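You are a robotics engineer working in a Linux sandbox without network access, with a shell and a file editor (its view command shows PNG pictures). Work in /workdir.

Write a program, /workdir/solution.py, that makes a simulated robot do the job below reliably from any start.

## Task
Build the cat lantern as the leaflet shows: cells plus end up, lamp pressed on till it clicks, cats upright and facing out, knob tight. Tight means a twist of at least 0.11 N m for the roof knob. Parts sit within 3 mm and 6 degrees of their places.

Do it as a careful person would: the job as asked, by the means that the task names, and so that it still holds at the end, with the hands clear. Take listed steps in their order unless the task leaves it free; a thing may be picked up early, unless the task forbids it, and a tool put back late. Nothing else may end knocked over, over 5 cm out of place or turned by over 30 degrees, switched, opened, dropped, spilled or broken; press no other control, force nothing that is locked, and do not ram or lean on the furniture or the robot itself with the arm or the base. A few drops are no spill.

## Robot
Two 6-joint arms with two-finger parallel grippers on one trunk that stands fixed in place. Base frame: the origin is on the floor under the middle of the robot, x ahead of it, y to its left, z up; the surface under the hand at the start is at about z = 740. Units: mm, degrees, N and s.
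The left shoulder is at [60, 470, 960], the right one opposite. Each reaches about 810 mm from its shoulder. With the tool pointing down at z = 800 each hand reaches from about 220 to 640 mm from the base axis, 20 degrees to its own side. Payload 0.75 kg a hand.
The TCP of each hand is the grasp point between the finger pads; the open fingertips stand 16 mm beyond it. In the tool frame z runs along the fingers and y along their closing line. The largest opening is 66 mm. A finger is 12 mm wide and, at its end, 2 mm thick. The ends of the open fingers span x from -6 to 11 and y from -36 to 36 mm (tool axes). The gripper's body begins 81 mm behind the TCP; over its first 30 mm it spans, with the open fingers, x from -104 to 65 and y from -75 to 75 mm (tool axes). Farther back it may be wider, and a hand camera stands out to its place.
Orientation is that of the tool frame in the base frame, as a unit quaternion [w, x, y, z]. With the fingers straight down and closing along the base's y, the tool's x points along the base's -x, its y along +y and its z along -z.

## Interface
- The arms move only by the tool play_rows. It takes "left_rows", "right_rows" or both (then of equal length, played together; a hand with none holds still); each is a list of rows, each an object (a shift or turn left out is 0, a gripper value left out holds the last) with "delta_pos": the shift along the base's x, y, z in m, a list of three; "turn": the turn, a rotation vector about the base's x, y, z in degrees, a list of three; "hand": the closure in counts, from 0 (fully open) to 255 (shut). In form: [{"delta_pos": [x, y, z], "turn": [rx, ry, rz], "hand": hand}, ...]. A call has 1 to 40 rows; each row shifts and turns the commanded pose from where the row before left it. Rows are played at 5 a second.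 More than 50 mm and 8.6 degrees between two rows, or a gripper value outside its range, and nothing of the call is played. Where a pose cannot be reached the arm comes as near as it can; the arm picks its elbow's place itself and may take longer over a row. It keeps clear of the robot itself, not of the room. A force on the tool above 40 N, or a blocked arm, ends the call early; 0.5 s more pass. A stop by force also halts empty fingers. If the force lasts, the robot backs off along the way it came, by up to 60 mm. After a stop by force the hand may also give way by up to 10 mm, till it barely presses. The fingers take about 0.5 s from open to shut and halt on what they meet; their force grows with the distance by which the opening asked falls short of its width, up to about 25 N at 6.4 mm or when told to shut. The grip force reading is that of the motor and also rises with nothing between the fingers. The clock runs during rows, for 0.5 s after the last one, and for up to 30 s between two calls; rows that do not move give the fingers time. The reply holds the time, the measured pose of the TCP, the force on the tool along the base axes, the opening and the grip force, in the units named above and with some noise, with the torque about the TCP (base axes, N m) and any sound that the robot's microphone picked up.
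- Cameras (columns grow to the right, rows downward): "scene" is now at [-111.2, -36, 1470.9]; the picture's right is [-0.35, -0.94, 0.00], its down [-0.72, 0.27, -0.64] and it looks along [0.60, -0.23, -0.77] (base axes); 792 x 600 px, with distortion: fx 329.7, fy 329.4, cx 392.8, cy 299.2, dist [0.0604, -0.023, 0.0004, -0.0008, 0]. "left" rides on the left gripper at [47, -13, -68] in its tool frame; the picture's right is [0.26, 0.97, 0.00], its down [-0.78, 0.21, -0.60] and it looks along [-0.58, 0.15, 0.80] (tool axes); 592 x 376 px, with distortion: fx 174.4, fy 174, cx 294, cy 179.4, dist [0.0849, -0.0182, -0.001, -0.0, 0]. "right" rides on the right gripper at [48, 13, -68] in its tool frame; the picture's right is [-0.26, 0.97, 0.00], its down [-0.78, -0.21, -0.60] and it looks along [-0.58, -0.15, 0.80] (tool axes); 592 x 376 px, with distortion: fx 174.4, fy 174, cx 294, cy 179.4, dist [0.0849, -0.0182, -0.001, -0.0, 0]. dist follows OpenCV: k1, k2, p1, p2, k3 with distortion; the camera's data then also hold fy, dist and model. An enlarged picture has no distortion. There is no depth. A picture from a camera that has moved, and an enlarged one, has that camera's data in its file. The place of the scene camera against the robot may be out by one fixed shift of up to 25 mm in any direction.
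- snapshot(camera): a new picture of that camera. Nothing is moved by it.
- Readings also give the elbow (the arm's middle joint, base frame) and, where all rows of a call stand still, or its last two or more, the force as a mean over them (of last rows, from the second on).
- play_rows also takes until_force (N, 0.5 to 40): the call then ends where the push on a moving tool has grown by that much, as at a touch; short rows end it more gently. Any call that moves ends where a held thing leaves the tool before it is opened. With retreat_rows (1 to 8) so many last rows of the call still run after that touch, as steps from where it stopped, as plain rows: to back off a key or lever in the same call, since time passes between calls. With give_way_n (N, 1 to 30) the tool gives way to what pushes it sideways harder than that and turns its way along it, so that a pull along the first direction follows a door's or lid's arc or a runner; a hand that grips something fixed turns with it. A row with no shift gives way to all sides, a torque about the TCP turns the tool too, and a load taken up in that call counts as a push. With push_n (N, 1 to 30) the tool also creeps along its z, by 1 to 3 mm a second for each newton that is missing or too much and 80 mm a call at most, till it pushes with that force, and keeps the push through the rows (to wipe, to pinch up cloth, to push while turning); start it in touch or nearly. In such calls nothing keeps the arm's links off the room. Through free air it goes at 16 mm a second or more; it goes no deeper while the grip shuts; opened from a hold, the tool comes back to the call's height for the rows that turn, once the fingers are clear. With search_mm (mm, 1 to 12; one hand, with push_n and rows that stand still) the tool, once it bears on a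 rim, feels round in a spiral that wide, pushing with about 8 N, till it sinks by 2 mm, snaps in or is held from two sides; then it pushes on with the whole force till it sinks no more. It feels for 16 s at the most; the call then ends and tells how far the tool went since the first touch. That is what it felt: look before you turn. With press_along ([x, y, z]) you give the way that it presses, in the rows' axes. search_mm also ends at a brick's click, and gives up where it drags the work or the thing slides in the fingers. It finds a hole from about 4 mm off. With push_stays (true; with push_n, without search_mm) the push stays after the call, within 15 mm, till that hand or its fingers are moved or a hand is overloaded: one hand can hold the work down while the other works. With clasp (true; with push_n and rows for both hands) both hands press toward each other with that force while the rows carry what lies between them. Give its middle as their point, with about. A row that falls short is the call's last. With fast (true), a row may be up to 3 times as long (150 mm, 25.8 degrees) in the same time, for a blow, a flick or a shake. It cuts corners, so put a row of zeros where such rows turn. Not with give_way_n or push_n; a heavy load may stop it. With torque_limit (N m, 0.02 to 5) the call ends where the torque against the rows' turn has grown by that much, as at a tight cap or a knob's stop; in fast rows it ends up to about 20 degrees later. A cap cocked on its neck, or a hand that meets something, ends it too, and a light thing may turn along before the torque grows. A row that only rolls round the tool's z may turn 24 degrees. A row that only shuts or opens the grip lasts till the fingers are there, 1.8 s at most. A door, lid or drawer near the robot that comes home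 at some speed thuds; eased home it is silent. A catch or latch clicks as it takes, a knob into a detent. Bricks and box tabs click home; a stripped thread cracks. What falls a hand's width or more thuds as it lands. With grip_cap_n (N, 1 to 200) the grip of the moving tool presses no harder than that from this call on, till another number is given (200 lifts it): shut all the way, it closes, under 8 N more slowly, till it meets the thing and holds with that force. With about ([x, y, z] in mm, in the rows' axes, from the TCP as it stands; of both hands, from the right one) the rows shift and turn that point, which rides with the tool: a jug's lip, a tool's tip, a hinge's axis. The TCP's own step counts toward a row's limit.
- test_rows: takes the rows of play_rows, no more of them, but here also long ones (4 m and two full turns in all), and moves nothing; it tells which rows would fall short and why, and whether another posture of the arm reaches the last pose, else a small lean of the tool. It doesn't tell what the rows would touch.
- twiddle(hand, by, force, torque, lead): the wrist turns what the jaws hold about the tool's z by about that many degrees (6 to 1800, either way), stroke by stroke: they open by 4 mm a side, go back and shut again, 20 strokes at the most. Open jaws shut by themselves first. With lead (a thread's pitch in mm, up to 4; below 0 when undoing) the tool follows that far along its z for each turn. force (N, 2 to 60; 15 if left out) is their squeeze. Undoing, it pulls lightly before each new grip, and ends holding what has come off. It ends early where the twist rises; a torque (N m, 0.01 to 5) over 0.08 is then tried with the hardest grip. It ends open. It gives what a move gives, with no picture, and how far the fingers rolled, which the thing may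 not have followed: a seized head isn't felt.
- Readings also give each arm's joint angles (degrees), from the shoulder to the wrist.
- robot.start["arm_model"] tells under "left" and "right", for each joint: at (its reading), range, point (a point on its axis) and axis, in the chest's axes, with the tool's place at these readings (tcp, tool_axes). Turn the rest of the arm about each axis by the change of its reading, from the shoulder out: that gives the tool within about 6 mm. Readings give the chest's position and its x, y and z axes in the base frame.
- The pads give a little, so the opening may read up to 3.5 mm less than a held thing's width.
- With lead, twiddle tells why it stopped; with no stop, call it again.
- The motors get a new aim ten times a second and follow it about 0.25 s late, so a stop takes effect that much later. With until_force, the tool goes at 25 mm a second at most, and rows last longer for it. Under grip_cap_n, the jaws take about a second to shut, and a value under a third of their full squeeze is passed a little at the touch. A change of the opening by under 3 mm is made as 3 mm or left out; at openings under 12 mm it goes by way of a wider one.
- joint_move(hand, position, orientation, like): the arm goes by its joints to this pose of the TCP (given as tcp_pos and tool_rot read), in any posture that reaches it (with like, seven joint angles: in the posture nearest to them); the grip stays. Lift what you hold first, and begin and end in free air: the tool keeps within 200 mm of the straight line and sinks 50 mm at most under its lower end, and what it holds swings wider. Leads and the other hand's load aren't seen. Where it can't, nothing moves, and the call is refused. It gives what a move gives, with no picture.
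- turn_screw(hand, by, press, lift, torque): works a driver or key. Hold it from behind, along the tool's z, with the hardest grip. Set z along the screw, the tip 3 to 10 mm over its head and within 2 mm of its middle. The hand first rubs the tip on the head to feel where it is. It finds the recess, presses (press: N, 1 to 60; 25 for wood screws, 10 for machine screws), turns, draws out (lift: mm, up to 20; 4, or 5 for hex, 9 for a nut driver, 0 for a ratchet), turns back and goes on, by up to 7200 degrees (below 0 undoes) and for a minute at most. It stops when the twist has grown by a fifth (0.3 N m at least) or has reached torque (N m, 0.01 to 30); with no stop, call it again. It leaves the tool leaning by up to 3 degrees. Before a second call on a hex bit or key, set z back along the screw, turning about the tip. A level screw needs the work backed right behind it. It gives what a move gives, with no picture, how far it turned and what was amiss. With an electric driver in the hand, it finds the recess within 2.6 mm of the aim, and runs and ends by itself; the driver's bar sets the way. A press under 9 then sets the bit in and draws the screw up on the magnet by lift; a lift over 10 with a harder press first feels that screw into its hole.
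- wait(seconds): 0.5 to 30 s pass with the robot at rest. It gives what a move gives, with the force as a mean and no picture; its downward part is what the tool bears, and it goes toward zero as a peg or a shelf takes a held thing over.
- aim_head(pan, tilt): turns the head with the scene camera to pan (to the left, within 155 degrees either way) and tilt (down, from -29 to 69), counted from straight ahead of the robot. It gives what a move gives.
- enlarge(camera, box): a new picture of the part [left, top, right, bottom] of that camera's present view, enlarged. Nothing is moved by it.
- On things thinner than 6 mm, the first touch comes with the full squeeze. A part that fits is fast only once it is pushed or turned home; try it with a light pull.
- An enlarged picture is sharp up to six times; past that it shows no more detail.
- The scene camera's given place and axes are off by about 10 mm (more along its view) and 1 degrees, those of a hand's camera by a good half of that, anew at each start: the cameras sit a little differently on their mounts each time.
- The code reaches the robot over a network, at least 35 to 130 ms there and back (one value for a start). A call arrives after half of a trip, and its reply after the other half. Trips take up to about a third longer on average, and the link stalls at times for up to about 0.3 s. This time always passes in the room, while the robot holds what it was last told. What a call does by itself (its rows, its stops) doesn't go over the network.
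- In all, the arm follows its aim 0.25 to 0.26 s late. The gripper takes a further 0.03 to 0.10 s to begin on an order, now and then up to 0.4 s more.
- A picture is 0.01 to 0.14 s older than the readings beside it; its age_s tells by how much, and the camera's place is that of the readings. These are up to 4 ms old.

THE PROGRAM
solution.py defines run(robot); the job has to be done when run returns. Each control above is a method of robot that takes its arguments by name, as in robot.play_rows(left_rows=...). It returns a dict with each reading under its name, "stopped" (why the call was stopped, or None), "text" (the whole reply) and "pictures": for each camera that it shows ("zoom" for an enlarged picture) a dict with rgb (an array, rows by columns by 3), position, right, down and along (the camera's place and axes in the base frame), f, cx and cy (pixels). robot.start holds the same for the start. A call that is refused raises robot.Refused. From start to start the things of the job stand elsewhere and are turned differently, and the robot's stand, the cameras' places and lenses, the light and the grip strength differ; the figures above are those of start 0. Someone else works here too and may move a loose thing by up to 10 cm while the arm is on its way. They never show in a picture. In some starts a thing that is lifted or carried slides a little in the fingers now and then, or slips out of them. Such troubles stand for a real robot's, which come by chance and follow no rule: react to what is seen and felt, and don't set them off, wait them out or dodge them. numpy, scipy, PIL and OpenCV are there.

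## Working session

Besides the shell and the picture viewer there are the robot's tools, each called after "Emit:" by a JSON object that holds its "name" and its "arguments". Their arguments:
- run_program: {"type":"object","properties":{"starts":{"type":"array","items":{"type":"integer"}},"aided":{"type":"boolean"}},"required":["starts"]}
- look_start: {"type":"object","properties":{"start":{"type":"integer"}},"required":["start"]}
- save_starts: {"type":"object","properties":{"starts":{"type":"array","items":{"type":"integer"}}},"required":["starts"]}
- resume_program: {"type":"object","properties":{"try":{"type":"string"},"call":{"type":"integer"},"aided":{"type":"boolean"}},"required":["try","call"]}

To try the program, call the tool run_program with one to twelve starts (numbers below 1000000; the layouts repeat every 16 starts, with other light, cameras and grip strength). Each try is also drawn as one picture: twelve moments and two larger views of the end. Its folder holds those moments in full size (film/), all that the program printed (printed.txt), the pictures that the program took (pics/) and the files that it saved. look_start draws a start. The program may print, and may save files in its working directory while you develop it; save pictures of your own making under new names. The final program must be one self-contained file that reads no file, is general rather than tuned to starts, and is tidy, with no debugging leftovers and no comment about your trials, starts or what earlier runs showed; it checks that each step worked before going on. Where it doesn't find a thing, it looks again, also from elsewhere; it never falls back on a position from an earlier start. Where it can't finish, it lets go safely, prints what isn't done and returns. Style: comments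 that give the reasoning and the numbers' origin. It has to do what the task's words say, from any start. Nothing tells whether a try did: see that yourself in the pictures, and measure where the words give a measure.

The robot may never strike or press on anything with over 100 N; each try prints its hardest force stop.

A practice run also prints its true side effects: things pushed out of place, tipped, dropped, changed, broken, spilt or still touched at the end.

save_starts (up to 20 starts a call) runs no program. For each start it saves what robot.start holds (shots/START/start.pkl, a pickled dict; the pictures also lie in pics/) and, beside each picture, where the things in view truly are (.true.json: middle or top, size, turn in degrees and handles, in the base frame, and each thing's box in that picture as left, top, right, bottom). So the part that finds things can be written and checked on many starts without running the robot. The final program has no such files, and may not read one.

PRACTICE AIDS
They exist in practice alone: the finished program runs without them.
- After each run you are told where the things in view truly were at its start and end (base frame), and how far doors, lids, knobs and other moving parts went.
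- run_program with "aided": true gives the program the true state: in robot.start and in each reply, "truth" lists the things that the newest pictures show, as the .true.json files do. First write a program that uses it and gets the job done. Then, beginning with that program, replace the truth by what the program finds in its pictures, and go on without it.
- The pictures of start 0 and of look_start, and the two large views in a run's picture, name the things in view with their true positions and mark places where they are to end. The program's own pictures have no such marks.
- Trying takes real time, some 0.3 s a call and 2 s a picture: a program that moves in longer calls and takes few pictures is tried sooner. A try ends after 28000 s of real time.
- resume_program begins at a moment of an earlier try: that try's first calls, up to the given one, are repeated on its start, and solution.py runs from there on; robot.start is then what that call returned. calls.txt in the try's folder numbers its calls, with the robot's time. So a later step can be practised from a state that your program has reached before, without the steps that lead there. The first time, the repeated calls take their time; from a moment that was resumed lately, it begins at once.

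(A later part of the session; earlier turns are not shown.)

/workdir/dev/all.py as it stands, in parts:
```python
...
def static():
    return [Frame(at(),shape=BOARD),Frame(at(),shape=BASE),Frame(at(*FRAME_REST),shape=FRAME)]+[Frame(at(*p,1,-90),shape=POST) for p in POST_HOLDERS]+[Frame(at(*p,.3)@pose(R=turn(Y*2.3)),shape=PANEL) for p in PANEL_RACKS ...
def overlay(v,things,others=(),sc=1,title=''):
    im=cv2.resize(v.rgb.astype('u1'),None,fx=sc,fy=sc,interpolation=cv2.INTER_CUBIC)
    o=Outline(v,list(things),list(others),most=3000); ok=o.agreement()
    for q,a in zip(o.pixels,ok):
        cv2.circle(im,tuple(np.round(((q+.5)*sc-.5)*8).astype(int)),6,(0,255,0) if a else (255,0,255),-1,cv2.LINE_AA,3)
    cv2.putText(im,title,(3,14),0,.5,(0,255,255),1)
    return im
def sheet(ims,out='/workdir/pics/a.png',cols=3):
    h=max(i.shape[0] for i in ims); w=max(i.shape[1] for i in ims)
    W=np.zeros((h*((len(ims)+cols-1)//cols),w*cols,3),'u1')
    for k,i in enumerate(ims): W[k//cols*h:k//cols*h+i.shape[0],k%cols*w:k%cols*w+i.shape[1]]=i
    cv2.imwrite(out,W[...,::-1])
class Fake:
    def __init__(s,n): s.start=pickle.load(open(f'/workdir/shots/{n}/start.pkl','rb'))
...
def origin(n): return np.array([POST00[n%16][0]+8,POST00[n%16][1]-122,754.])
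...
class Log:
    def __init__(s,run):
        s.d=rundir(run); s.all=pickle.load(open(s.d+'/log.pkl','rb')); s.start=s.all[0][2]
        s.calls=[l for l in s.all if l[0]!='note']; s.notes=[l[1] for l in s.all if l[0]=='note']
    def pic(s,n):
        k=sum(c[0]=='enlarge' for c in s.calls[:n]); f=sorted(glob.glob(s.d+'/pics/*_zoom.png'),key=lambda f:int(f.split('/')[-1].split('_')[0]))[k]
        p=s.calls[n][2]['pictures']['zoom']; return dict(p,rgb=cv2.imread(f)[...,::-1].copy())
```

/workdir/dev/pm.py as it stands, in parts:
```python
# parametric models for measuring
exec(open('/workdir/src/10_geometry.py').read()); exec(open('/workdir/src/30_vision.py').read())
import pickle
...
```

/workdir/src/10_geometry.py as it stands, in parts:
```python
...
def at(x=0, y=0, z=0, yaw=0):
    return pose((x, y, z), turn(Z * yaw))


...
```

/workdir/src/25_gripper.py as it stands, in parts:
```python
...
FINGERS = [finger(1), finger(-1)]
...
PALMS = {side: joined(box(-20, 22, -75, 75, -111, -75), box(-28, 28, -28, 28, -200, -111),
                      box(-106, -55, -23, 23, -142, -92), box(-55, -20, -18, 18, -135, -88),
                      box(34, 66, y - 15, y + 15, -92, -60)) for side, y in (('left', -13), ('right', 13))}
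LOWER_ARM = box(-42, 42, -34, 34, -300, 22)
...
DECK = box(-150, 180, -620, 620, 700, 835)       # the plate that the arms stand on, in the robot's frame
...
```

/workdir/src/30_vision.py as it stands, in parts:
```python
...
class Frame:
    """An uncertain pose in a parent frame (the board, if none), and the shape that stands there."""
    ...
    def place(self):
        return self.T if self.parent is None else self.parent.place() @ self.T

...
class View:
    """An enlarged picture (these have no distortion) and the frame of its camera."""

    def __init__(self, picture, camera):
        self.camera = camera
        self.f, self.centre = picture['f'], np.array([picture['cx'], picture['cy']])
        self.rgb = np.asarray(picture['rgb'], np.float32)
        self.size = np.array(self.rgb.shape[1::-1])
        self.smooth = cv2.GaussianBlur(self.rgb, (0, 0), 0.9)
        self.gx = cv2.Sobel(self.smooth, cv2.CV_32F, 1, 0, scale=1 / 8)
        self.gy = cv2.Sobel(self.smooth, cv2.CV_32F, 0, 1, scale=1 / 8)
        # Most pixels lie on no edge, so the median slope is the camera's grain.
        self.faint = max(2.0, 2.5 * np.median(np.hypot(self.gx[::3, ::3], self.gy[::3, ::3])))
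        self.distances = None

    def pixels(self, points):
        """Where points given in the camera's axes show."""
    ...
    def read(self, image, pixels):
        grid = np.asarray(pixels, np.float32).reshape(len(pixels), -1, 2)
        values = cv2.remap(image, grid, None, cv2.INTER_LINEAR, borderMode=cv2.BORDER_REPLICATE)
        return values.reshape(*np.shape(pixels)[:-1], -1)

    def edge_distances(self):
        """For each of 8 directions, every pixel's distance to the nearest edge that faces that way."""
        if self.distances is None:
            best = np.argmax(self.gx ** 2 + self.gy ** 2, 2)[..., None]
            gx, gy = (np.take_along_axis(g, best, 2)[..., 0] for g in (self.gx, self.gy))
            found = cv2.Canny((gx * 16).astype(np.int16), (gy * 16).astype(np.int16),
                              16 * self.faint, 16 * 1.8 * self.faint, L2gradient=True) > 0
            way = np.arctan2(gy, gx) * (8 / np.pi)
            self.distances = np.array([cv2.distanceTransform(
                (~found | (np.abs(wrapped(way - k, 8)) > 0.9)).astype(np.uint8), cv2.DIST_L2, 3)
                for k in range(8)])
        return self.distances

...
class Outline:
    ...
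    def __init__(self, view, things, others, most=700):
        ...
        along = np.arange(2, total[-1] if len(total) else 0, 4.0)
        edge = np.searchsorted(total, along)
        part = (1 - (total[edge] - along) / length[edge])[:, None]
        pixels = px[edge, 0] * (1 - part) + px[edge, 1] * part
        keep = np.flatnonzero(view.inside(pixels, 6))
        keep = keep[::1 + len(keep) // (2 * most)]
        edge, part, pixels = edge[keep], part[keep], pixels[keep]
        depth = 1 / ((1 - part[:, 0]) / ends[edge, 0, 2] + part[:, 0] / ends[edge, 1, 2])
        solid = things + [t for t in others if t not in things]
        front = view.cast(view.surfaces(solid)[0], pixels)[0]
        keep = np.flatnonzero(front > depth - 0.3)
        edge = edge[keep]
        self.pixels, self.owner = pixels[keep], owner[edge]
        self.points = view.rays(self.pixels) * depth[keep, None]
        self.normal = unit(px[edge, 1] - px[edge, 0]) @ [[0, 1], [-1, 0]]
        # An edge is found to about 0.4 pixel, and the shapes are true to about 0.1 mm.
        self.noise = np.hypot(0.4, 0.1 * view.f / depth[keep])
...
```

Emit:
{"name": "run_program", "arguments": {"starts": [18,19,20,21,22,23,24], "aided": true}}

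```text
start 18: the program ran to its end; ended at 106 s after 48 calls; force stops 0; side effects: none; picture: runs/009_start18/film.png
truly, at the start (base frame, mm): alkaline cell middle [396.0, 316.0, 747.0], turned 1.0 degrees; alkaline cell middle [441.0, 223.0, 779.0], turned 26.0 degrees; alkaline cell middle [430.0, 144.0, 779.0], turned -179.0 degrees; lamp diffuser middle [434.0, 64.0, 763.0], turned 21.0 degrees; corner post middle [482.0, 92.0, 801.0], turned -90.0 degrees; corner post middle [482.0, 42.0, 801.0], turned -90.0 degrees; corner post middle [537.0, 92.0, 801.0], turned -90.0 degrees; corner post middle [537.0, 42.0, 801.0], turned -90.0 degrees; corner post middle [592.0, 92.0, 801.0], turned -90.0 degrees; corner post middle [592.0, 42.0, 801.0], turned -90.0 degrees; cat panel middle [483.0, 245.0, 789.0], turned -90.0 degrees; cat panel middle [483.0, 165.0, 789.0], turned -90.0 degrees; cat panel middle [538.0, 245.0, 789.0], turned -90.0 degrees; cat panel middle [538.0, 165.0, 789.0], turned -90.0 degrees; cat panel middle [593.0, 245.0, 789.0], turned -90.0 degrees; cat panel middle [593.0, 165.0, 789.0], turned -90.0 degrees
truly, at the end (base frame, mm): alkaline cell middle [396.0, 316.0, 747.0], turned 1.0 degrees; alkaline cell middle [441.0, 223.0, 779.0], turned 26.0 degrees; alkaline cell middle [430.0, 144.0, 779.0], turned -179.0 degrees; lamp diffuser middle [434.0, 64.0, 763.0], turned 21.0 degrees; corner post middle [482.0, 92.0, 801.0], turned -90.0 degrees; corner post middle [482.0, 42.0, 801.0], turned -90.0 degrees; corner post middle [537.0, 92.0, 801.0], turned -90.0 degrees; corner post middle [537.0, 42.0, 801.0], turned -90.0 degrees; corner post middle [592.0, 92.0, 801.0], turned -90.0 degrees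; corner post middle [592.0, 42.0, 801.0], turned -90.0 degrees; cat panel middle [483.0, 245.0, 789.0], turned -90.0 degrees; cat panel middle [483.0, 165.0, 789.0], turned -90.0 degrees; cat panel middle [538.0, 245.0, 789.0], turned -90.0 degrees; cat panel middle [538.0, 165.0, 789.0], turned -90.0 degrees; cat panel middle [593.0, 245.0, 789.0], turned -90.0 degrees; cat panel middle [593.0, 165.0, 789.0], turned -90.0 degrees
 106.4 #48 END real 103 cpu 15

start 19: the program ran to its end; ended at 107 s after 48 calls; force stops 0; side effects: none; picture: runs/009_start19/film.png
truly, at the start (base frame, mm): alkaline cell middle [278.0, 332.0, 747.0], turned -92.0 degrees; alkaline cell middle [335.0, 314.0, 779.0], turned 32.0 degrees; alkaline cell middle [403.0, 240.0, 779.0], turned -88.0 degrees; lamp diffuser middle [246.0, -121.0, 753.0], turned 85.0 degrees; corner post middle [432.0, 142.0, 801.0], turned -90.0 degrees; corner post middle [432.0, 92.0, 801.0], turned -90.0 degrees; corner post middle [487.0, 142.0, 801.0], turned -90.0 degrees; corner post middle [487.0, 92.0, 801.0], turned -90.0 degrees; corner post middle [542.0, 142.0, 801.0], turned -90.0 degrees; corner post middle [542.0, 92.0, 801.0], turned -90.0 degrees; cat panel middle [433.0, 295.0, 789.0], turned -90.0 degrees; cat panel middle [433.0, 215.0, 789.0], turned -90.0 degrees; cat panel middle [488.0, 295.0, 789.0], turned -90.0 degrees; cat panel middle [488.0, 215.0, 789.0], turned -90.0 degrees; cat panel middle [543.0, 295.0, 789.0], turned -90.0 degrees; cat panel middle [543.0, 215.0, 789.0], turned -90.0 degrees
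truly, at the end (base frame, mm): alkaline cell middle [278.0, 332.0, 747.0], turned -92.0 degrees; alkaline cell middle [335.0, 314.0, 779.0], turned 32.0 degrees; alkaline cell middle [403.0, 240.0, 779.0], turned -88.0 degrees; lamp diffuser middle [246.0, -121.0, 753.0], turned 85.0 degrees; corner post middle [432.0, 142.0, 801.0], turned -90.0 degrees; corner post middle [432.0, 92.0, 801.0], turned -90.0 degrees; corner post middle [487.0, 142.0, 801.0], turned -90.0 degrees; corner post middle [487.0, 92.0, 801.0], turned -90.0 degrees; corner post middle [542.0, 142.0, 801.0], turned -90.0 degrees; corner post middle [542.0, 92.0, 801.0], turned -90.0 degrees; cat panel middle [433.0, 295.0, 789.0], turned -90.0 degrees; cat panel middle [433.0, 215.0, 789.0], turned -90.0 degrees; cat panel middle [488.0, 295.0, 789.0], turned -90.0 degrees; cat panel middle [488.0, 215.0, 789.0], turned -90.0 degrees; cat panel middle [543.0, 295.0, 789.0], turned -90.0 degrees; cat panel middle [543.0, 215.0, 789.0], turned -90.0 degrees
 107.3 #48 END real 108 cpu 16

start 20: the program ran to its end; ended at 108 s after 48 calls; force stops 0; side effects: none; picture: runs/009_start20/film.png
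truly, at the start (base frame, mm): alkaline cell middle [430.0, 225.0, 779.0], turned -180.0 degrees; alkaline cell middle [378.0, 110.0, 779.0], turned 32.0 degrees; lamp diffuser middle [389.0, 190.0, 763.0], turned -104.0 degrees; corner post middle [482.0, 92.0, 801.0], turned -90.0 degrees; corner post middle [482.0, 42.0, 801.0], turned -90.0 degrees; corner post middle [537.0, 92.0, 801.0], turned -90.0 degrees; corner post middle [537.0, 42.0, 801.0], turned -90.0 degrees; corner post middle [592.0, 92.0, 801.0], turned -90.0 degrees; corner post middle [592.0, 42.0, 801.0], turned -90.0 degrees; cat panel middle [483.0, 245.0, 789.0], turned -90.0 degrees; cat panel middle [483.0, 165.0, 789.0], turned -90.0 degrees; cat panel middle [538.0, 245.0, 789.0], turned -90.0 degrees; cat panel middle [538.0, 165.0, 789.0], turned -90.0 degrees; cat panel middle [593.0, 245.0, 789.0], turned -90.0 degrees; cat panel middle [593.0, 165.0, 789.0], turned -90.0 degrees; top frame middle [556.0, -250.0, 767.0], turned -90.0 degrees
truly, at the end (base frame, mm): alkaline cell middle [430.0, 225.0, 779.0], turned -180.0 degrees; alkaline cell middle [378.0, 110.0, 779.0], turned 32.0 degrees; lamp diffuser middle [389.0, 190.0, 763.0], turned -104.0 degrees; corner post middle [482.0, 92.0, 801.0], turned -90.0 degrees; corner post middle [482.0, 42.0, 801.0], turned -90.0 degrees; corner post middle [537.0, 92.0, 801.0], turned -90.0 degrees; corner post middle [537.0, 42.0, 801.0], turned -90.0 degrees; corner post middle [592.0, 92.0, 801.0], turned -90.0 degrees; corner post middle [592.0, 42.0, 801.0], turned -90.0 degrees; cat panel middle [483.0, 245.0, 789.0], turned -90.0 degrees; cat panel middle [483.0, 165.0, 789.0], turned -90.0 degrees; cat panel middle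 [538.0, 245.0, 789.0], turned -90.0 degrees; cat panel middle [538.0, 165.0, 789.0], turned -90.0 degrees; cat panel middle [593.0, 245.0, 789.0], turned -90.0 degrees; cat panel middle [593.0, 165.0, 789.0], turned -90.0 degrees; top frame middle [556.0, -250.0, 767.0], turned -90.0 degrees
 108.0 #48 END real 114 cpu 16

start 21: the program ran to its end; ended at 107 s after 46 calls; force stops 0; side effects: none; picture: runs/009_start21/film.png
truly, at the start (base frame, mm): alkaline cell middle [247.0, 170.0, 765.0], turned 5.0 degrees; alkaline cell middle [337.0, 119.0, 779.0], turned 29.0 degrees; alkaline cell middle [267.0, -149.0, 779.0], turned -145.0 degrees; lamp diffuser middle [345.0, -324.0, 763.0], turned 51.0 degrees; corner post middle [382.0, -8.0, 801.0], turned -90.0 degrees; corner post middle [382.0, -58.0, 801.0], turned -90.0 degrees; corner post middle [437.0, -8.0, 801.0], turned -90.0 degrees; corner post middle [437.0, -58.0, 801.0], turned -90.0 degrees; corner post middle [492.0, -8.0, 801.0], turned -90.0 degrees; corner post middle [492.0, -58.0, 801.0], turned -90.0 degrees; cat panel middle [383.0, 145.0, 789.0], turned -90.0 degrees; cat panel middle [383.0, 65.0, 789.0], turned -90.0 degrees; cat panel middle [438.0, 145.0, 789.0], turned -90.0 degrees; cat panel middle [438.0, 65.0, 789.0], turned -90.0 degrees; cat panel middle [493.0, 145.0, 789.0], turned -90.0 degrees; cat panel middle [493.0, 65.0, 789.0], turned -90.0 degrees
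truly, at the end (base frame, mm): alkaline cell middle [247.0, 170.0, 765.0], turned 5.0 degrees; alkaline cell middle [337.0, 119.0, 779.0], turned 29.0 degrees; alkaline cell middle [267.0, -149.0, 779.0], turned -145.0 degrees; lamp diffuser middle [345.0, -324.0, 763.0], turned 51.0 degrees; corner post middle [382.0, -8.0, 801.0], turned -90.0 degrees; corner post middle [382.0, -58.0, 801.0], turned -90.0 degrees; corner post middle [437.0, -8.0, 801.0], turned -90.0 degrees; corner post middle [437.0, -58.0, 801.0], turned -90.0 degrees; corner post middle [492.0, -8.0, 801.0], turned -90.0 degrees; corner post middle [492.0, -58.0, 801.0], turned -90.0 degrees; cat panel middle [383.0, 145.0, 789.0], turned -90.0 degrees; cat panel middle [383.0, 65.0, 789.0], turned -90.0 degrees; cat panel middle [438.0, 145.0, 789.0], turned -90.0 degrees; cat panel middle [438.0, 65.0, 789.0], turned -90.0 degrees; cat panel middle [493.0, 145.0, 789.0], turned -90.0 degrees; cat panel middle [493.0, 65.0, 789.0], turned -90.0 degrees
 107.2 #46 END real 110 cpu 15

start 22: the program ran to its end; ended at 117 s after 50 calls; force stops 0; side effects: none; picture: runs/009_start22/film.png
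truly, at the start (base frame, mm): alkaline cell middle [376.0, 248.0, 765.0], turned -58.0 degrees; alkaline cell middle [448.0, 193.0, 779.0], turned 143.0 degrees; alkaline cell middle [381.0, 134.0, 779.0], turned -95.0 degrees; lamp diffuser middle [393.0, -78.0, 763.0], turned 24.0 degrees; corner post middle [482.0, 42.0, 801.0], turned -90.0 degrees; corner post middle [482.0, -8.0, 801.0], turned -90.0 degrees; corner post middle [537.0, 42.0, 801.0], turned -90.0 degrees; corner post middle [537.0, -8.0, 801.0], turned -90.0 degrees; corner post middle [592.0, 42.0, 801.0], turned -90.0 degrees; corner post middle [592.0, -8.0, 801.0], turned -90.0 degrees; cat panel middle [483.0, 195.0, 789.0], turned -90.0 degrees; cat panel middle [483.0, 115.0, 789.0], turned -90.0 degrees; cat panel middle [538.0, 195.0, 789.0], turned -90.0 degrees; cat panel middle [538.0, 115.0, 789.0], turned -90.0 degrees; cat panel middle [593.0, 195.0, 789.0], turned -90.0 degrees; cat panel middle [593.0, 115.0, 789.0], turned -90.0 degrees
truly, at the end (base frame, mm): alkaline cell middle [376.0, 248.0, 765.0], turned -58.0 degrees; alkaline cell middle [448.0, 193.0, 779.0], turned 143.0 degrees; alkaline cell middle [381.0, 134.0, 779.0], turned -95.0 degrees; lamp diffuser middle [393.0, -78.0, 763.0], turned 24.0 degrees; corner post middle [482.0, 42.0, 801.0], turned -90.0 degrees; corner post middle [482.0, -8.0, 801.0], turned -90.0 degrees; corner post middle [537.0, 42.0, 801.0], turned -90.0 degrees; corner post middle [537.0, -8.0, 801.0], turned -90.0 degrees; corner post middle [592.0, 42.0, 801.0], turned -90.0 degrees; corner post middle [592.0, -8.0, 801.0], turned -90.0 degrees; cat panel middle [483.0, 195.0, 789.0], turned -90.0 degrees; cat panel middle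 [483.0, 115.0, 789.0], turned -90.0 degrees; cat panel middle [538.0, 195.0, 789.0], turned -90.0 degrees; cat panel middle [538.0, 115.0, 789.0], turned -90.0 degrees; cat panel middle [593.0, 195.0, 789.0], turned -90.0 degrees; cat panel middle [593.0, 115.0, 789.0], turned -90.0 degrees
 117.0 #50 END real 113 cpu 16

start 23: the program ran to its end; ended at 111 s after 48 calls; force stops 0; side effects: none; picture: runs/009_start23/film.png
truly, at the start (base frame, mm): alkaline cell middle [325.0, 148.0, 765.0], turned 14.0 degrees; alkaline cell middle [398.0, 53.0, 779.0], turned 69.0 degrees; alkaline cell middle [279.0, -60.0, 747.0], turned 87.0 degrees; lamp diffuser middle [348.0, -216.0, 763.0], turned 142.0 degrees; corner post middle [432.0, -58.0, 801.0], turned -90.0 degrees; corner post middle [432.0, -108.0, 801.0], turned -90.0 degrees; corner post middle [487.0, -58.0, 801.0], turned -90.0 degrees; corner post middle [487.0, -108.0, 801.0], turned -90.0 degrees; corner post middle [542.0, -58.0, 801.0], turned -90.0 degrees; corner post middle [542.0, -108.0, 801.0], turned -90.0 degrees; cat panel middle [433.0, 95.0, 789.0], turned -90.0 degrees; cat panel middle [433.0, 15.0, 789.0], turned -90.0 degrees; cat panel middle [488.0, 95.0, 789.0], turned -90.0 degrees; cat panel middle [488.0, 15.0, 789.0], turned -90.0 degrees; cat panel middle [543.0, 95.0, 789.0], turned -90.0 degrees; cat panel middle [543.0, 15.0, 789.0], turned -90.0 degrees
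truly, at the end (base frame, mm): alkaline cell middle [325.0, 148.0, 765.0], turned 14.0 degrees; alkaline cell middle [398.0, 53.0, 779.0], turned 69.0 degrees; alkaline cell middle [279.0, -60.0, 747.0], turned 87.0 degrees; lamp diffuser middle [348.0, -216.0, 763.0], turned 142.0 degrees; corner post middle [432.0, -58.0, 801.0], turned -90.0 degrees; corner post middle [432.0, -108.0, 801.0], turned -90.0 degrees; corner post middle [487.0, -58.0, 801.0], turned -90.0 degrees; corner post middle [487.0, -108.0, 801.0], turned -90.0 degrees; corner post middle [542.0, -58.0, 801.0], turned -90.0 degrees; corner post middle [542.0, -108.0, 801.0], turned -90.0 degrees; cat panel middle [433.0, 95.0, 789.0], turned -90.0 degrees; cat panel middle [433.0, 15.0, 789.0], turned -90.0 degrees; cat panel middle [488.0, 95.0, 789.0], turned -90.0 degrees; cat panel middle [488.0, 15.0, 789.0], turned -90.0 degrees; cat panel middle [543.0, 95.0, 789.0], turned -90.0 degrees; cat panel middle [543.0, 15.0, 789.0], turned -90.0 degrees
 111.2 #48 END real 111 cpu 16

start 24: the program ran to its end; ended at 110 s after 48 calls; force stops 0; side effects: none; picture: runs/009_start24/film.png
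truly, at the start (base frame, mm): alkaline cell middle [399.0, 318.0, 747.0], turned 3.0 degrees; alkaline cell middle [373.0, 234.0, 779.0], turned -48.0 degrees; alkaline cell middle [279.0, -63.0, 747.0], turned -91.0 degrees; lamp diffuser middle [348.0, -275.0, 763.0], turned -78.0 degrees; corner post middle [432.0, 92.0, 801.0], turned -90.0 degrees; corner post middle [432.0, 42.0, 801.0], turned -90.0 degrees; corner post middle [487.0, 92.0, 801.0], turned -90.0 degrees; corner post middle [487.0, 42.0, 801.0], turned -90.0 degrees; corner post middle [542.0, 92.0, 801.0], turned -90.0 degrees; corner post middle [542.0, 42.0, 801.0], turned -90.0 degrees; cat panel middle [433.0, 245.0, 789.0], turned -90.0 degrees; cat panel middle [433.0, 165.0, 789.0], turned -90.0 degrees; cat panel middle [488.0, 245.0, 789.0], turned -90.0 degrees; cat panel middle [488.0, 165.0, 789.0], turned -90.0 degrees; cat panel middle [543.0, 245.0, 789.0], turned -90.0 degrees; cat panel middle [543.0, 165.0, 789.0], turned -90.0 degrees
truly, at the end (base frame, mm): alkaline cell middle [399.0, 318.0, 747.0], turned 3.0 degrees; alkaline cell middle [373.0, 234.0, 779.0], turned -48.0 degrees; alkaline cell middle [279.0, -63.0, 747.0], turned -91.0 degrees; lamp diffuser middle [348.0, -275.0, 763.0], turned -78.0 degrees; corner post middle [432.0, 92.0, 801.0], turned -90.0 degrees; corner post middle [432.0, 42.0, 801.0], turned -90.0 degrees; corner post middle [487.0, 92.0, 801.0], turned -90.0 degrees; corner post middle [487.0, 42.0, 801.0], turned -90.0 degrees; corner post middle [542.0, 92.0, 801.0], turned -90.0 degrees; corner post middle [542.0, 42.0, 801.0], turned -90.0 degrees; cat panel middle [433.0, 245.0, 789.0], turned -90.0 degrees; cat panel middle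 [433.0, 165.0, 789.0], turned -90.0 degrees; cat panel middle [488.0, 245.0, 789.0], turned -90.0 degrees; cat panel middle [488.0, 165.0, 789.0], turned -90.0 degrees; cat panel middle [543.0, 245.0, 789.0], turned -90.0 degrees; cat panel middle [543.0, 165.0, 789.0], turned -90.0 degrees
 110.4 #48 END real 116 cpu 16
```

Emit:
{"name": "run_program", "arguments": {"starts": [25,26,27,28,29,30,31], "aided": true}}

```text
start 25: the program ran to its end; ended at 103 s after 46 calls; force stops 0; side effects: none; picture: runs/010_start25/film.png
truly, at the start (base frame, mm): alkaline cell middle [343.0, 109.0, 779.0], turned 10.0 degrees; alkaline cell middle [318.0, 55.0, 779.0], turned -168.0 degrees; alkaline cell middle [228.0, -45.0, 747.0], turned -94.0 degrees; lamp diffuser middle [342.0, -53.0, 763.0], turned 144.0 degrees; corner post middle [382.0, -8.0, 801.0], turned -90.0 degrees; corner post middle [382.0, -58.0, 801.0], turned -90.0 degrees; corner post middle [437.0, -8.0, 801.0], turned -90.0 degrees; corner post middle [437.0, -58.0, 801.0], turned -90.0 degrees; corner post middle [492.0, -8.0, 801.0], turned -90.0 degrees; corner post middle [492.0, -58.0, 801.0], turned -90.0 degrees; cat panel middle [383.0, 145.0, 789.0], turned -90.0 degrees; cat panel middle [383.0, 65.0, 789.0], turned -90.0 degrees; cat panel middle [438.0, 145.0, 789.0], turned -90.0 degrees; cat panel middle [438.0, 65.0, 789.0], turned -90.0 degrees; cat panel middle [493.0, 145.0, 789.0], turned -90.0 degrees; cat panel middle [493.0, 65.0, 789.0], turned -90.0 degrees
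truly, at the end (base frame, mm): alkaline cell middle [343.0, 109.0, 779.0], turned 10.0 degrees; alkaline cell middle [318.0, 55.0, 779.0], turned -168.0 degrees; alkaline cell middle [228.0, -45.0, 747.0], turned -94.0 degrees; lamp diffuser middle [342.0, -53.0, 763.0], turned 144.0 degrees; corner post middle [382.0, -8.0, 801.0], turned -90.0 degrees; corner post middle [382.0, -58.0, 801.0], turned -90.0 degrees; corner post middle [437.0, -8.0, 801.0], turned -90.0 degrees; corner post middle [437.0, -58.0, 801.0], turned -90.0 degrees; corner post middle [492.0, -8.0, 801.0], turned -90.0 degrees; corner post middle [492.0, -58.0, 801.0], turned -90.0 degrees; cat panel middle [383.0, 145.0, 789.0], turned -90.0 degrees; cat panel middle [383.0, 65.0, 789.0], turned -90.0 degrees; cat panel middle [438.0, 145.0, 789.0], turned -90.0 degrees; cat panel middle [438.0, 65.0, 789.0], turned -90.0 degrees; cat panel middle [493.0, 145.0, 789.0], turned -90.0 degrees; cat panel middle [493.0, 65.0, 789.0], turned -90.0 degrees
 103.2 #46 END real 110 cpu 15

start 26: the program ran to its end; ended at 104 s after 46 calls; force stops 0; side effects: none; picture: runs/010_start26/film.png
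truly, at the start (base frame, mm): alkaline cell middle [349.0, 317.0, 779.0], turned -146.0 degrees; alkaline cell middle [284.0, 209.0, 779.0], turned -177.0 degrees; alkaline cell middle [287.0, 61.0, 779.0], turned 7.0 degrees; lamp diffuser middle [265.0, -49.0, 763.0], turned -47.0 degrees; corner post middle [382.0, 142.0, 801.0], turned -90.0 degrees; corner post middle [382.0, 92.0, 801.0], turned -90.0 degrees; corner post middle [437.0, 142.0, 801.0], turned -90.0 degrees; corner post middle [437.0, 92.0, 801.0], turned -90.0 degrees; corner post middle [492.0, 142.0, 801.0], turned -90.0 degrees; corner post middle [492.0, 92.0, 801.0], turned -90.0 degrees; cat panel middle [383.0, 295.0, 789.0], turned -90.0 degrees; cat panel middle [383.0, 215.0, 789.0], turned -90.0 degrees; cat panel middle [438.0, 295.0, 789.0], turned -90.0 degrees; cat panel middle [438.0, 215.0, 789.0], turned -90.0 degrees; cat panel middle [493.0, 295.0, 789.0], turned -90.0 degrees; cat panel middle [493.0, 215.0, 789.0], turned -90.0 degrees
truly, at the end (base frame, mm): alkaline cell middle [349.0, 317.0, 779.0], turned -146.0 degrees; alkaline cell middle [284.0, 209.0, 779.0], turned -177.0 degrees; alkaline cell middle [287.0, 61.0, 779.0], turned 7.0 degrees; lamp diffuser middle [265.0, -49.0, 763.0], turned -47.0 degrees; corner post middle [382.0, 142.0, 801.0], turned -90.0 degrees; corner post middle [382.0, 92.0, 801.0], turned -90.0 degrees; corner post middle [437.0, 142.0, 801.0], turned -90.0 degrees; corner post middle [437.0, 92.0, 801.0], turned -90.0 degrees; corner post middle [492.0, 142.0, 801.0], turned -90.0 degrees; corner post middle [492.0, 92.0, 801.0], turned -90.0 degrees; cat panel middle [383.0, 295.0, 789.0], turned -90.0 degrees; cat panel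 middle [383.0, 215.0, 789.0], turned -90.0 degrees; cat panel middle [438.0, 295.0, 789.0], turned -90.0 degrees; cat panel middle [438.0, 215.0, 789.0], turned -90.0 degrees; cat panel middle [493.0, 295.0, 789.0], turned -90.0 degrees; cat panel middle [493.0, 215.0, 789.0], turned -90.0 degrees
 103.5 #46 END real 107 cpu 15

start 27: the program ran to its end; ended at 98 s after 46 calls; force stops 0; side effects: none; picture: runs/010_start27/film.png
truly, at the start (base frame, mm): alkaline cell middle [574.0, 190.0, 779.0], turned -7.0 degrees; alkaline cell middle [573.0, 131.0, 779.0], turned 160.0 degrees; alkaline cell middle [278.0, 48.0, 747.0], turned -93.0 degrees; lamp diffuser middle [337.0, -38.0, 763.0], turned -153.0 degrees; corner post middle [432.0, 42.0, 801.0], turned -90.0 degrees; corner post middle [432.0, -8.0, 801.0], turned -90.0 degrees; corner post middle [487.0, 42.0, 801.0], turned -90.0 degrees; corner post middle [487.0, -8.0, 801.0], turned -90.0 degrees; corner post middle [542.0, 42.0, 801.0], turned -90.0 degrees; corner post middle [542.0, -8.0, 801.0], turned -90.0 degrees; cat panel middle [433.0, 195.0, 789.0], turned -90.0 degrees; cat panel middle [433.0, 115.0, 789.0], turned -90.0 degrees; cat panel middle [488.0, 195.0, 789.0], turned -90.0 degrees; cat panel middle [488.0, 115.0, 789.0], turned -90.0 degrees; cat panel middle [543.0, 195.0, 789.0], turned -90.0 degrees; cat panel middle [543.0, 115.0, 789.0], turned -90.0 degrees
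truly, at the end (base frame, mm): alkaline cell middle [574.0, 190.0, 779.0], turned -7.0 degrees; alkaline cell middle [573.0, 131.0, 779.0], turned 160.0 degrees; alkaline cell middle [278.0, 48.0, 747.0], turned -93.0 degrees; lamp diffuser middle [337.0, -38.0, 763.0], turned -153.0 degrees; corner post middle [432.0, 42.0, 801.0], turned -90.0 degrees; corner post middle [432.0, -8.0, 801.0], turned -90.0 degrees; corner post middle [487.0, 42.0, 801.0], turned -90.0 degrees; corner post middle [487.0, -8.0, 801.0], turned -90.0 degrees; corner post middle [542.0, 42.0, 801.0], turned -90.0 degrees; corner post middle [542.0, -8.0, 801.0], turned -90.0 degrees; cat panel middle [433.0, 195.0, 789.0], turned -90.0 degrees; cat panel middle [433.0, 115.0, 789.0], turned -90.0 degrees; cat panel middle [488.0, 195.0, 789.0], turned -90.0 degrees; cat panel middle [488.0, 115.0, 789.0], turned -90.0 degrees; cat panel middle [543.0, 195.0, 789.0], turned -90.0 degrees; cat panel middle [543.0, 115.0, 789.0], turned -90.0 degrees
  98.0 #46 END real 103 cpu 15

start 28: the program ran to its end; ended at 116 s after 48 calls; force stops 0; side effects: none; picture: runs/010_start28/film.png
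truly, at the start (base frame, mm): alkaline cell middle [458.0, 335.0, 779.0], turned 9.0 degrees; alkaline cell middle [397.0, 253.0, 779.0], turned -172.0 degrees; alkaline cell middle [330.0, -71.0, 779.0], turned 84.0 degrees; lamp diffuser middle [414.0, -146.0, 763.0], turned 18.0 degrees; corner post middle [432.0, 142.0, 801.0], turned -90.0 degrees; corner post middle [432.0, 92.0, 801.0], turned -90.0 degrees; corner post middle [487.0, 142.0, 801.0], turned -90.0 degrees; corner post middle [487.0, 92.0, 801.0], turned -90.0 degrees; corner post middle [542.0, 142.0, 801.0], turned -90.0 degrees; corner post middle [542.0, 92.0, 801.0], turned -90.0 degrees; cat panel middle [433.0, 295.0, 789.0], turned -90.0 degrees; cat panel middle [433.0, 215.0, 789.0], turned -90.0 degrees; cat panel middle [488.0, 295.0, 789.0], turned -90.0 degrees; cat panel middle [488.0, 215.0, 789.0], turned -90.0 degrees; cat panel middle [543.0, 295.0, 789.0], turned -90.0 degrees; cat panel middle [543.0, 215.0, 789.0], turned -90.0 degrees
truly, at the end (base frame, mm): alkaline cell middle [458.0, 335.0, 779.0], turned 9.0 degrees; alkaline cell middle [397.0, 253.0, 779.0], turned -172.0 degrees; alkaline cell middle [330.0, -71.0, 779.0], turned 84.0 degrees; lamp diffuser middle [414.0, -146.0, 763.0], turned 18.0 degrees; corner post middle [432.0, 142.0, 801.0], turned -90.0 degrees; corner post middle [432.0, 92.0, 801.0], turned -90.0 degrees; corner post middle [487.0, 142.0, 801.0], turned -90.0 degrees; corner post middle [487.0, 92.0, 801.0], turned -90.0 degrees; corner post middle [542.0, 142.0, 801.0], turned -90.0 degrees; corner post middle [542.0, 92.0, 801.0], turned -90.0 degrees; cat panel middle [433.0, 295.0, 789.0], turned -90.0 degrees; cat panel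 middle [433.0, 215.0, 789.0], turned -90.0 degrees; cat panel middle [488.0, 295.0, 789.0], turned -90.0 degrees; cat panel middle [488.0, 215.0, 789.0], turned -90.0 degrees; cat panel middle [543.0, 295.0, 789.0], turned -90.0 degrees; cat panel middle [543.0, 215.0, 789.0], turned -90.0 degrees
 116.4 #48 END real 113 cpu 15

start 29: the program ran to its end; ended at 107 s after 48 calls; force stops 0; side effects: none; picture: runs/010_start29/film.png
truly, at the start (base frame, mm): alkaline cell middle [349.0, 249.0, 765.0], turned -132.0 degrees; alkaline cell middle [573.0, 132.0, 779.0], turned -9.0 degrees; alkaline cell middle [374.0, 58.0, 779.0], turned 103.0 degrees; lamp diffuser middle [328.0, -186.0, 763.0], turned 93.0 degrees; corner post middle [432.0, 42.0, 801.0], turned -90.0 degrees; corner post middle [432.0, -8.0, 801.0], turned -90.0 degrees; corner post middle [487.0, 42.0, 801.0], turned -90.0 degrees; corner post middle [487.0, -8.0, 801.0], turned -90.0 degrees; corner post middle [542.0, 42.0, 801.0], turned -90.0 degrees; corner post middle [542.0, -8.0, 801.0], turned -90.0 degrees; cat panel middle [433.0, 195.0, 789.0], turned -90.0 degrees; cat panel middle [433.0, 115.0, 789.0], turned -90.0 degrees; cat panel middle [488.0, 195.0, 789.0], turned -90.0 degrees; cat panel middle [488.0, 115.0, 789.0], turned -90.0 degrees; cat panel middle [543.0, 195.0, 789.0], turned -90.0 degrees; cat panel middle [543.0, 115.0, 789.0], turned -90.0 degrees
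truly, at the end (base frame, mm): alkaline cell middle [349.0, 249.0, 765.0], turned -132.0 degrees; alkaline cell middle [573.0, 132.0, 779.0], turned -9.0 degrees; alkaline cell middle [374.0, 58.0, 779.0], turned 103.0 degrees; lamp diffuser middle [328.0, -186.0, 763.0], turned 93.0 degrees; corner post middle [432.0, 42.0, 801.0], turned -90.0 degrees; corner post middle [432.0, -8.0, 801.0], turned -90.0 degrees; corner post middle [487.0, 42.0, 801.0], turned -90.0 degrees; corner post middle [487.0, -8.0, 801.0], turned -90.0 degrees; corner post middle [542.0, 42.0, 801.0], turned -90.0 degrees; corner post middle [542.0, -8.0, 801.0], turned -90.0 degrees; cat panel middle [433.0, 195.0, 789.0], turned -90.0 degrees; cat panel middle [433.0, 115.0, 789.0], turned -90.0 degrees; cat panel middle [488.0, 195.0, 789.0], turned -90.0 degrees; cat panel middle [488.0, 115.0, 789.0], turned -90.0 degrees; cat panel middle [543.0, 195.0, 789.0], turned -90.0 degrees; cat panel middle [543.0, 115.0, 789.0], turned -90.0 degrees
 106.9 #48 END real 109 cpu 15

start 30: the program ran to its end; ended at 99 s after 46 calls; force stops 0; side effects: none; picture: runs/010_start30/film.png
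truly, at the start (base frame, mm): alkaline cell middle [447.0, 215.0, 747.0], turned -178.0 degrees; alkaline cell middle [361.0, 121.0, 779.0], turned -56.0 degrees; alkaline cell middle [362.0, 61.0, 779.0], turned -113.0 degrees; lamp diffuser middle [370.0, -264.0, 763.0], turned -176.0 degrees; corner post middle [482.0, -8.0, 801.0], turned -90.0 degrees; corner post middle [482.0, -58.0, 801.0], turned -90.0 degrees; corner post middle [537.0, -8.0, 801.0], turned -90.0 degrees; corner post middle [537.0, -58.0, 801.0], turned -90.0 degrees; corner post middle [592.0, -8.0, 801.0], turned -90.0 degrees; corner post middle [592.0, -58.0, 801.0], turned -90.0 degrees; cat panel middle [483.0, 145.0, 789.0], turned -90.0 degrees; cat panel middle [483.0, 65.0, 789.0], turned -90.0 degrees; cat panel middle [538.0, 145.0, 789.0], turned -90.0 degrees; cat panel middle [538.0, 65.0, 789.0], turned -90.0 degrees; cat panel middle [593.0, 145.0, 789.0], turned -90.0 degrees; cat panel middle [593.0, 65.0, 789.0], turned -90.0 degrees
truly, at the end (base frame, mm): alkaline cell middle [447.0, 215.0, 747.0], turned -178.0 degrees; alkaline cell middle [361.0, 121.0, 779.0], turned -56.0 degrees; alkaline cell middle [362.0, 61.0, 779.0], turned -113.0 degrees; lamp diffuser middle [370.0, -264.0, 763.0], turned -176.0 degrees; corner post middle [482.0, -8.0, 801.0], turned -90.0 degrees; corner post middle [482.0, -58.0, 801.0], turned -90.0 degrees; corner post middle [537.0, -8.0, 801.0], turned -90.0 degrees; corner post middle [537.0, -58.0, 801.0], turned -90.0 degrees; corner post middle [592.0, -8.0, 801.0], turned -90.0 degrees; corner post middle [592.0, -58.0, 801.0], turned -90.0 degrees; cat panel middle [483.0, 145.0, 789.0], turned -90.0 degrees; cat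 panel middle [483.0, 65.0, 789.0], turned -90.0 degrees; cat panel middle [538.0, 145.0, 789.0], turned -90.0 degrees; cat panel middle [538.0, 65.0, 789.0], turned -90.0 degrees; cat panel middle [593.0, 145.0, 789.0], turned -90.0 degrees; cat panel middle [593.0, 65.0, 789.0], turned -90.0 degrees
  98.5 #46 END real 100 cpu 15

start 31: the program ran to its end; ended at 99 s after 46 calls; force stops 0; side effects: none; picture: runs/010_start31/film.png
truly, at the start (base frame, mm): alkaline cell middle [406.0, 294.0, 779.0], turned -131.0 degrees; alkaline cell middle [362.0, 144.0, 779.0], turned 139.0 degrees; alkaline cell middle [368.0, 61.0, 779.0], turned 152.0 degrees; lamp diffuser middle [423.0, -149.0, 763.0], turned 82.0 degrees; corner post middle [432.0, 142.0, 801.0], turned -90.0 degrees; corner post middle [432.0, 92.0, 801.0], turned -90.0 degrees; corner post middle [487.0, 142.0, 801.0], turned -90.0 degrees; corner post middle [487.0, 92.0, 801.0], turned -90.0 degrees; corner post middle [542.0, 142.0, 801.0], turned -90.0 degrees; corner post middle [542.0, 92.0, 801.0], turned -90.0 degrees; cat panel middle [433.0, 295.0, 789.0], turned -90.0 degrees; cat panel middle [433.0, 215.0, 789.0], turned -90.0 degrees; cat panel middle [488.0, 295.0, 789.0], turned -90.0 degrees; cat panel middle [488.0, 215.0, 789.0], turned -90.0 degrees; cat panel middle [543.0, 295.0, 789.0], turned -90.0 degrees; cat panel middle [543.0, 215.0, 789.0], turned -90.0 degrees
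truly, at the end (base frame, mm): alkaline cell middle [406.0, 294.0, 779.0], turned -131.0 degrees; alkaline cell middle [362.0, 144.0, 779.0], turned 139.0 degrees; alkaline cell middle [368.0, 61.0, 779.0], turned 152.0 degrees; lamp diffuser middle [423.0, -149.0, 763.0], turned 82.0 degrees; corner post middle [432.0, 142.0, 801.0], turned -90.0 degrees; corner post middle [432.0, 92.0, 801.0], turned -90.0 degrees; corner post middle [487.0, 142.0, 801.0], turned -90.0 degrees; corner post middle [487.0, 92.0, 801.0], turned -90.0 degrees; corner post middle [542.0, 142.0, 801.0], turned -90.0 degrees; corner post middle [542.0, 92.0, 801.0], turned -90.0 degrees; cat panel middle [433.0, 295.0, 789.0], turned -90.0 degrees; cat panel middle [433.0, 215.0, 789.0], turned -90.0 degrees; cat panel middle [488.0, 295.0, 789.0], turned -90.0 degrees; cat panel middle [488.0, 215.0, 789.0], turned -90.0 degrees; cat panel middle [543.0, 295.0, 789.0], turned -90.0 degrees; cat panel middle [543.0, 215.0, 789.0], turned -90.0 degrees
  98.6 #46 END real 104 cpu 15
```

```bash
cd /workdir; cp -r runs/009_* runs/010_* keep/; du -sh keep; ls -l --time-style=full-iso runs/009_*/log.pkl runs/010_*/log.pkl | awk '{print $7,$9}'
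```

```text
366M	keep
19:17:36.334114394 runs/009_start18/log.pkl
19:17:21.304241190 runs/009_start19/log.pkl
19:17:26.308241373 runs/009_start20/log.pkl
19:17:23.060241255 runs/009_start21/log.pkl
19:17:48.640468080 runs/009_start22/log.pkl
19:17:45.924242090 runs/009_start23/log.pkl
19:17:27.584241420 runs/009_start24/log.pkl
19:20:11.224247401 runs/010_start25/log.pkl
19:20:07.984247282 runs/010_start26/log.pkl
19:20:26.532247960 runs/010_start27/log.pkl
19:20:38.972248415 runs/010_start28/log.pkl
19:20:11.100247396 runs/010_start29/log.pkl
19:20:25.372247918 runs/010_start30/log.pkl
19:20:05.824816123 runs/010_start31/log.pkl
```

```bash
cd /workdir
python - <<'E'
s=open('src/30_vision.py').read()
s=s.replace('''    def __init__(self, picture, camera):
        self.camera = camera
''','''    def __init__(self, picture, camera):
        self.camera, self.covers = camera, []
''')
s=s.replace('''        self.distances = None

    def pixels(''','''        self.found = self.distances = None

    def freeze(self, covers):
        """Makes the view fit to keep: notes where its camera and the robot's own parts now are."""
        self.camera = Frame(self.camera.place()) if self.camera.parent else self.camera
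        self.covers = [Frame(thing.place(), shape=thing.shape) for thing in covers]
        return self

    def pixels(''')
s=s.replace('''            found = cv2.Canny((gx * 16).astype(np.int16), (gy * 16).astype(np.int16),
                              16 * self.faint, 16 * 1.8 * self.faint, L2gradient=True) > 0
''','''            self.found = cv2.Canny((gx * 16).astype(np.int16), (gy * 16).astype(np.int16),
                                   16 * self.faint, 16 * 1.8 * self.faint, L2gradient=True) > 0
''').replace("(~found | (np.abs","(~self.found | (np.abs")
s=s.replace("solid = things + [t for t in others if t not in things]","solid = things + [t for t in others if t not in things] + view.covers")
open('src/30_vision.py','w').write(s)
E
cat >> dev/all.py <<'E'
def survey(n):
    """scene views, hand views (frozen), truth of survey run of layout n"""
    L=Log('0*_start%d'%(16+n)); S=[]; H=[]
    for k in L.notes:
        v=View(L.pic(k['n']),Frame(k['cam'])); v.n=k['n']
        v.covers=[Frame(k['deck'],shape=DECK)]
        for T,w,F,side in zip(k['tools'],k['widths'],k['forearms'],('right','left')):
            v.covers+=[Frame(T@at(y=s*w/2),shape=f) for f,s in zip(FINGERS,(1,-1))]+[Frame(T,shape=PALMS[side]),Frame(F,shape=LOWER_ARM)]
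        (S if k['tag']=='scene' else H).append(v)
    tr={(t['name'],tuple(t['centre'])):t for k in L.notes for t in L.calls[k['n']][2].get('truth',[]) if 'centre' in t}
    return S,H,list(tr.values()),L
E
cd dev && python - <<'E'
from all import *
ims=[]
for n in (4,10,11):
    S,H,tr,L=survey(n)
    print(n,[(t['name'],np.round(np.array(t['centre'])-origin(n)).tolist(),t['size'],t['tilt']) for t in tr if t['name'] not in('cat panel','corner post','alkaline cell','lamp diffuser')])
    ims+=[cv2.resize(overlay(v,static(),[]),(440,300),interpolation=cv2.INTER_AREA) for v in (S[1],S[3],S[5],H[2])]
sheet(ims,cols=4)
E
```

```text
4 [('top frame', [66.0, -170.0, 13.0], [126.0, 112.0, 8.0], 0)]
10 []
11 []
```

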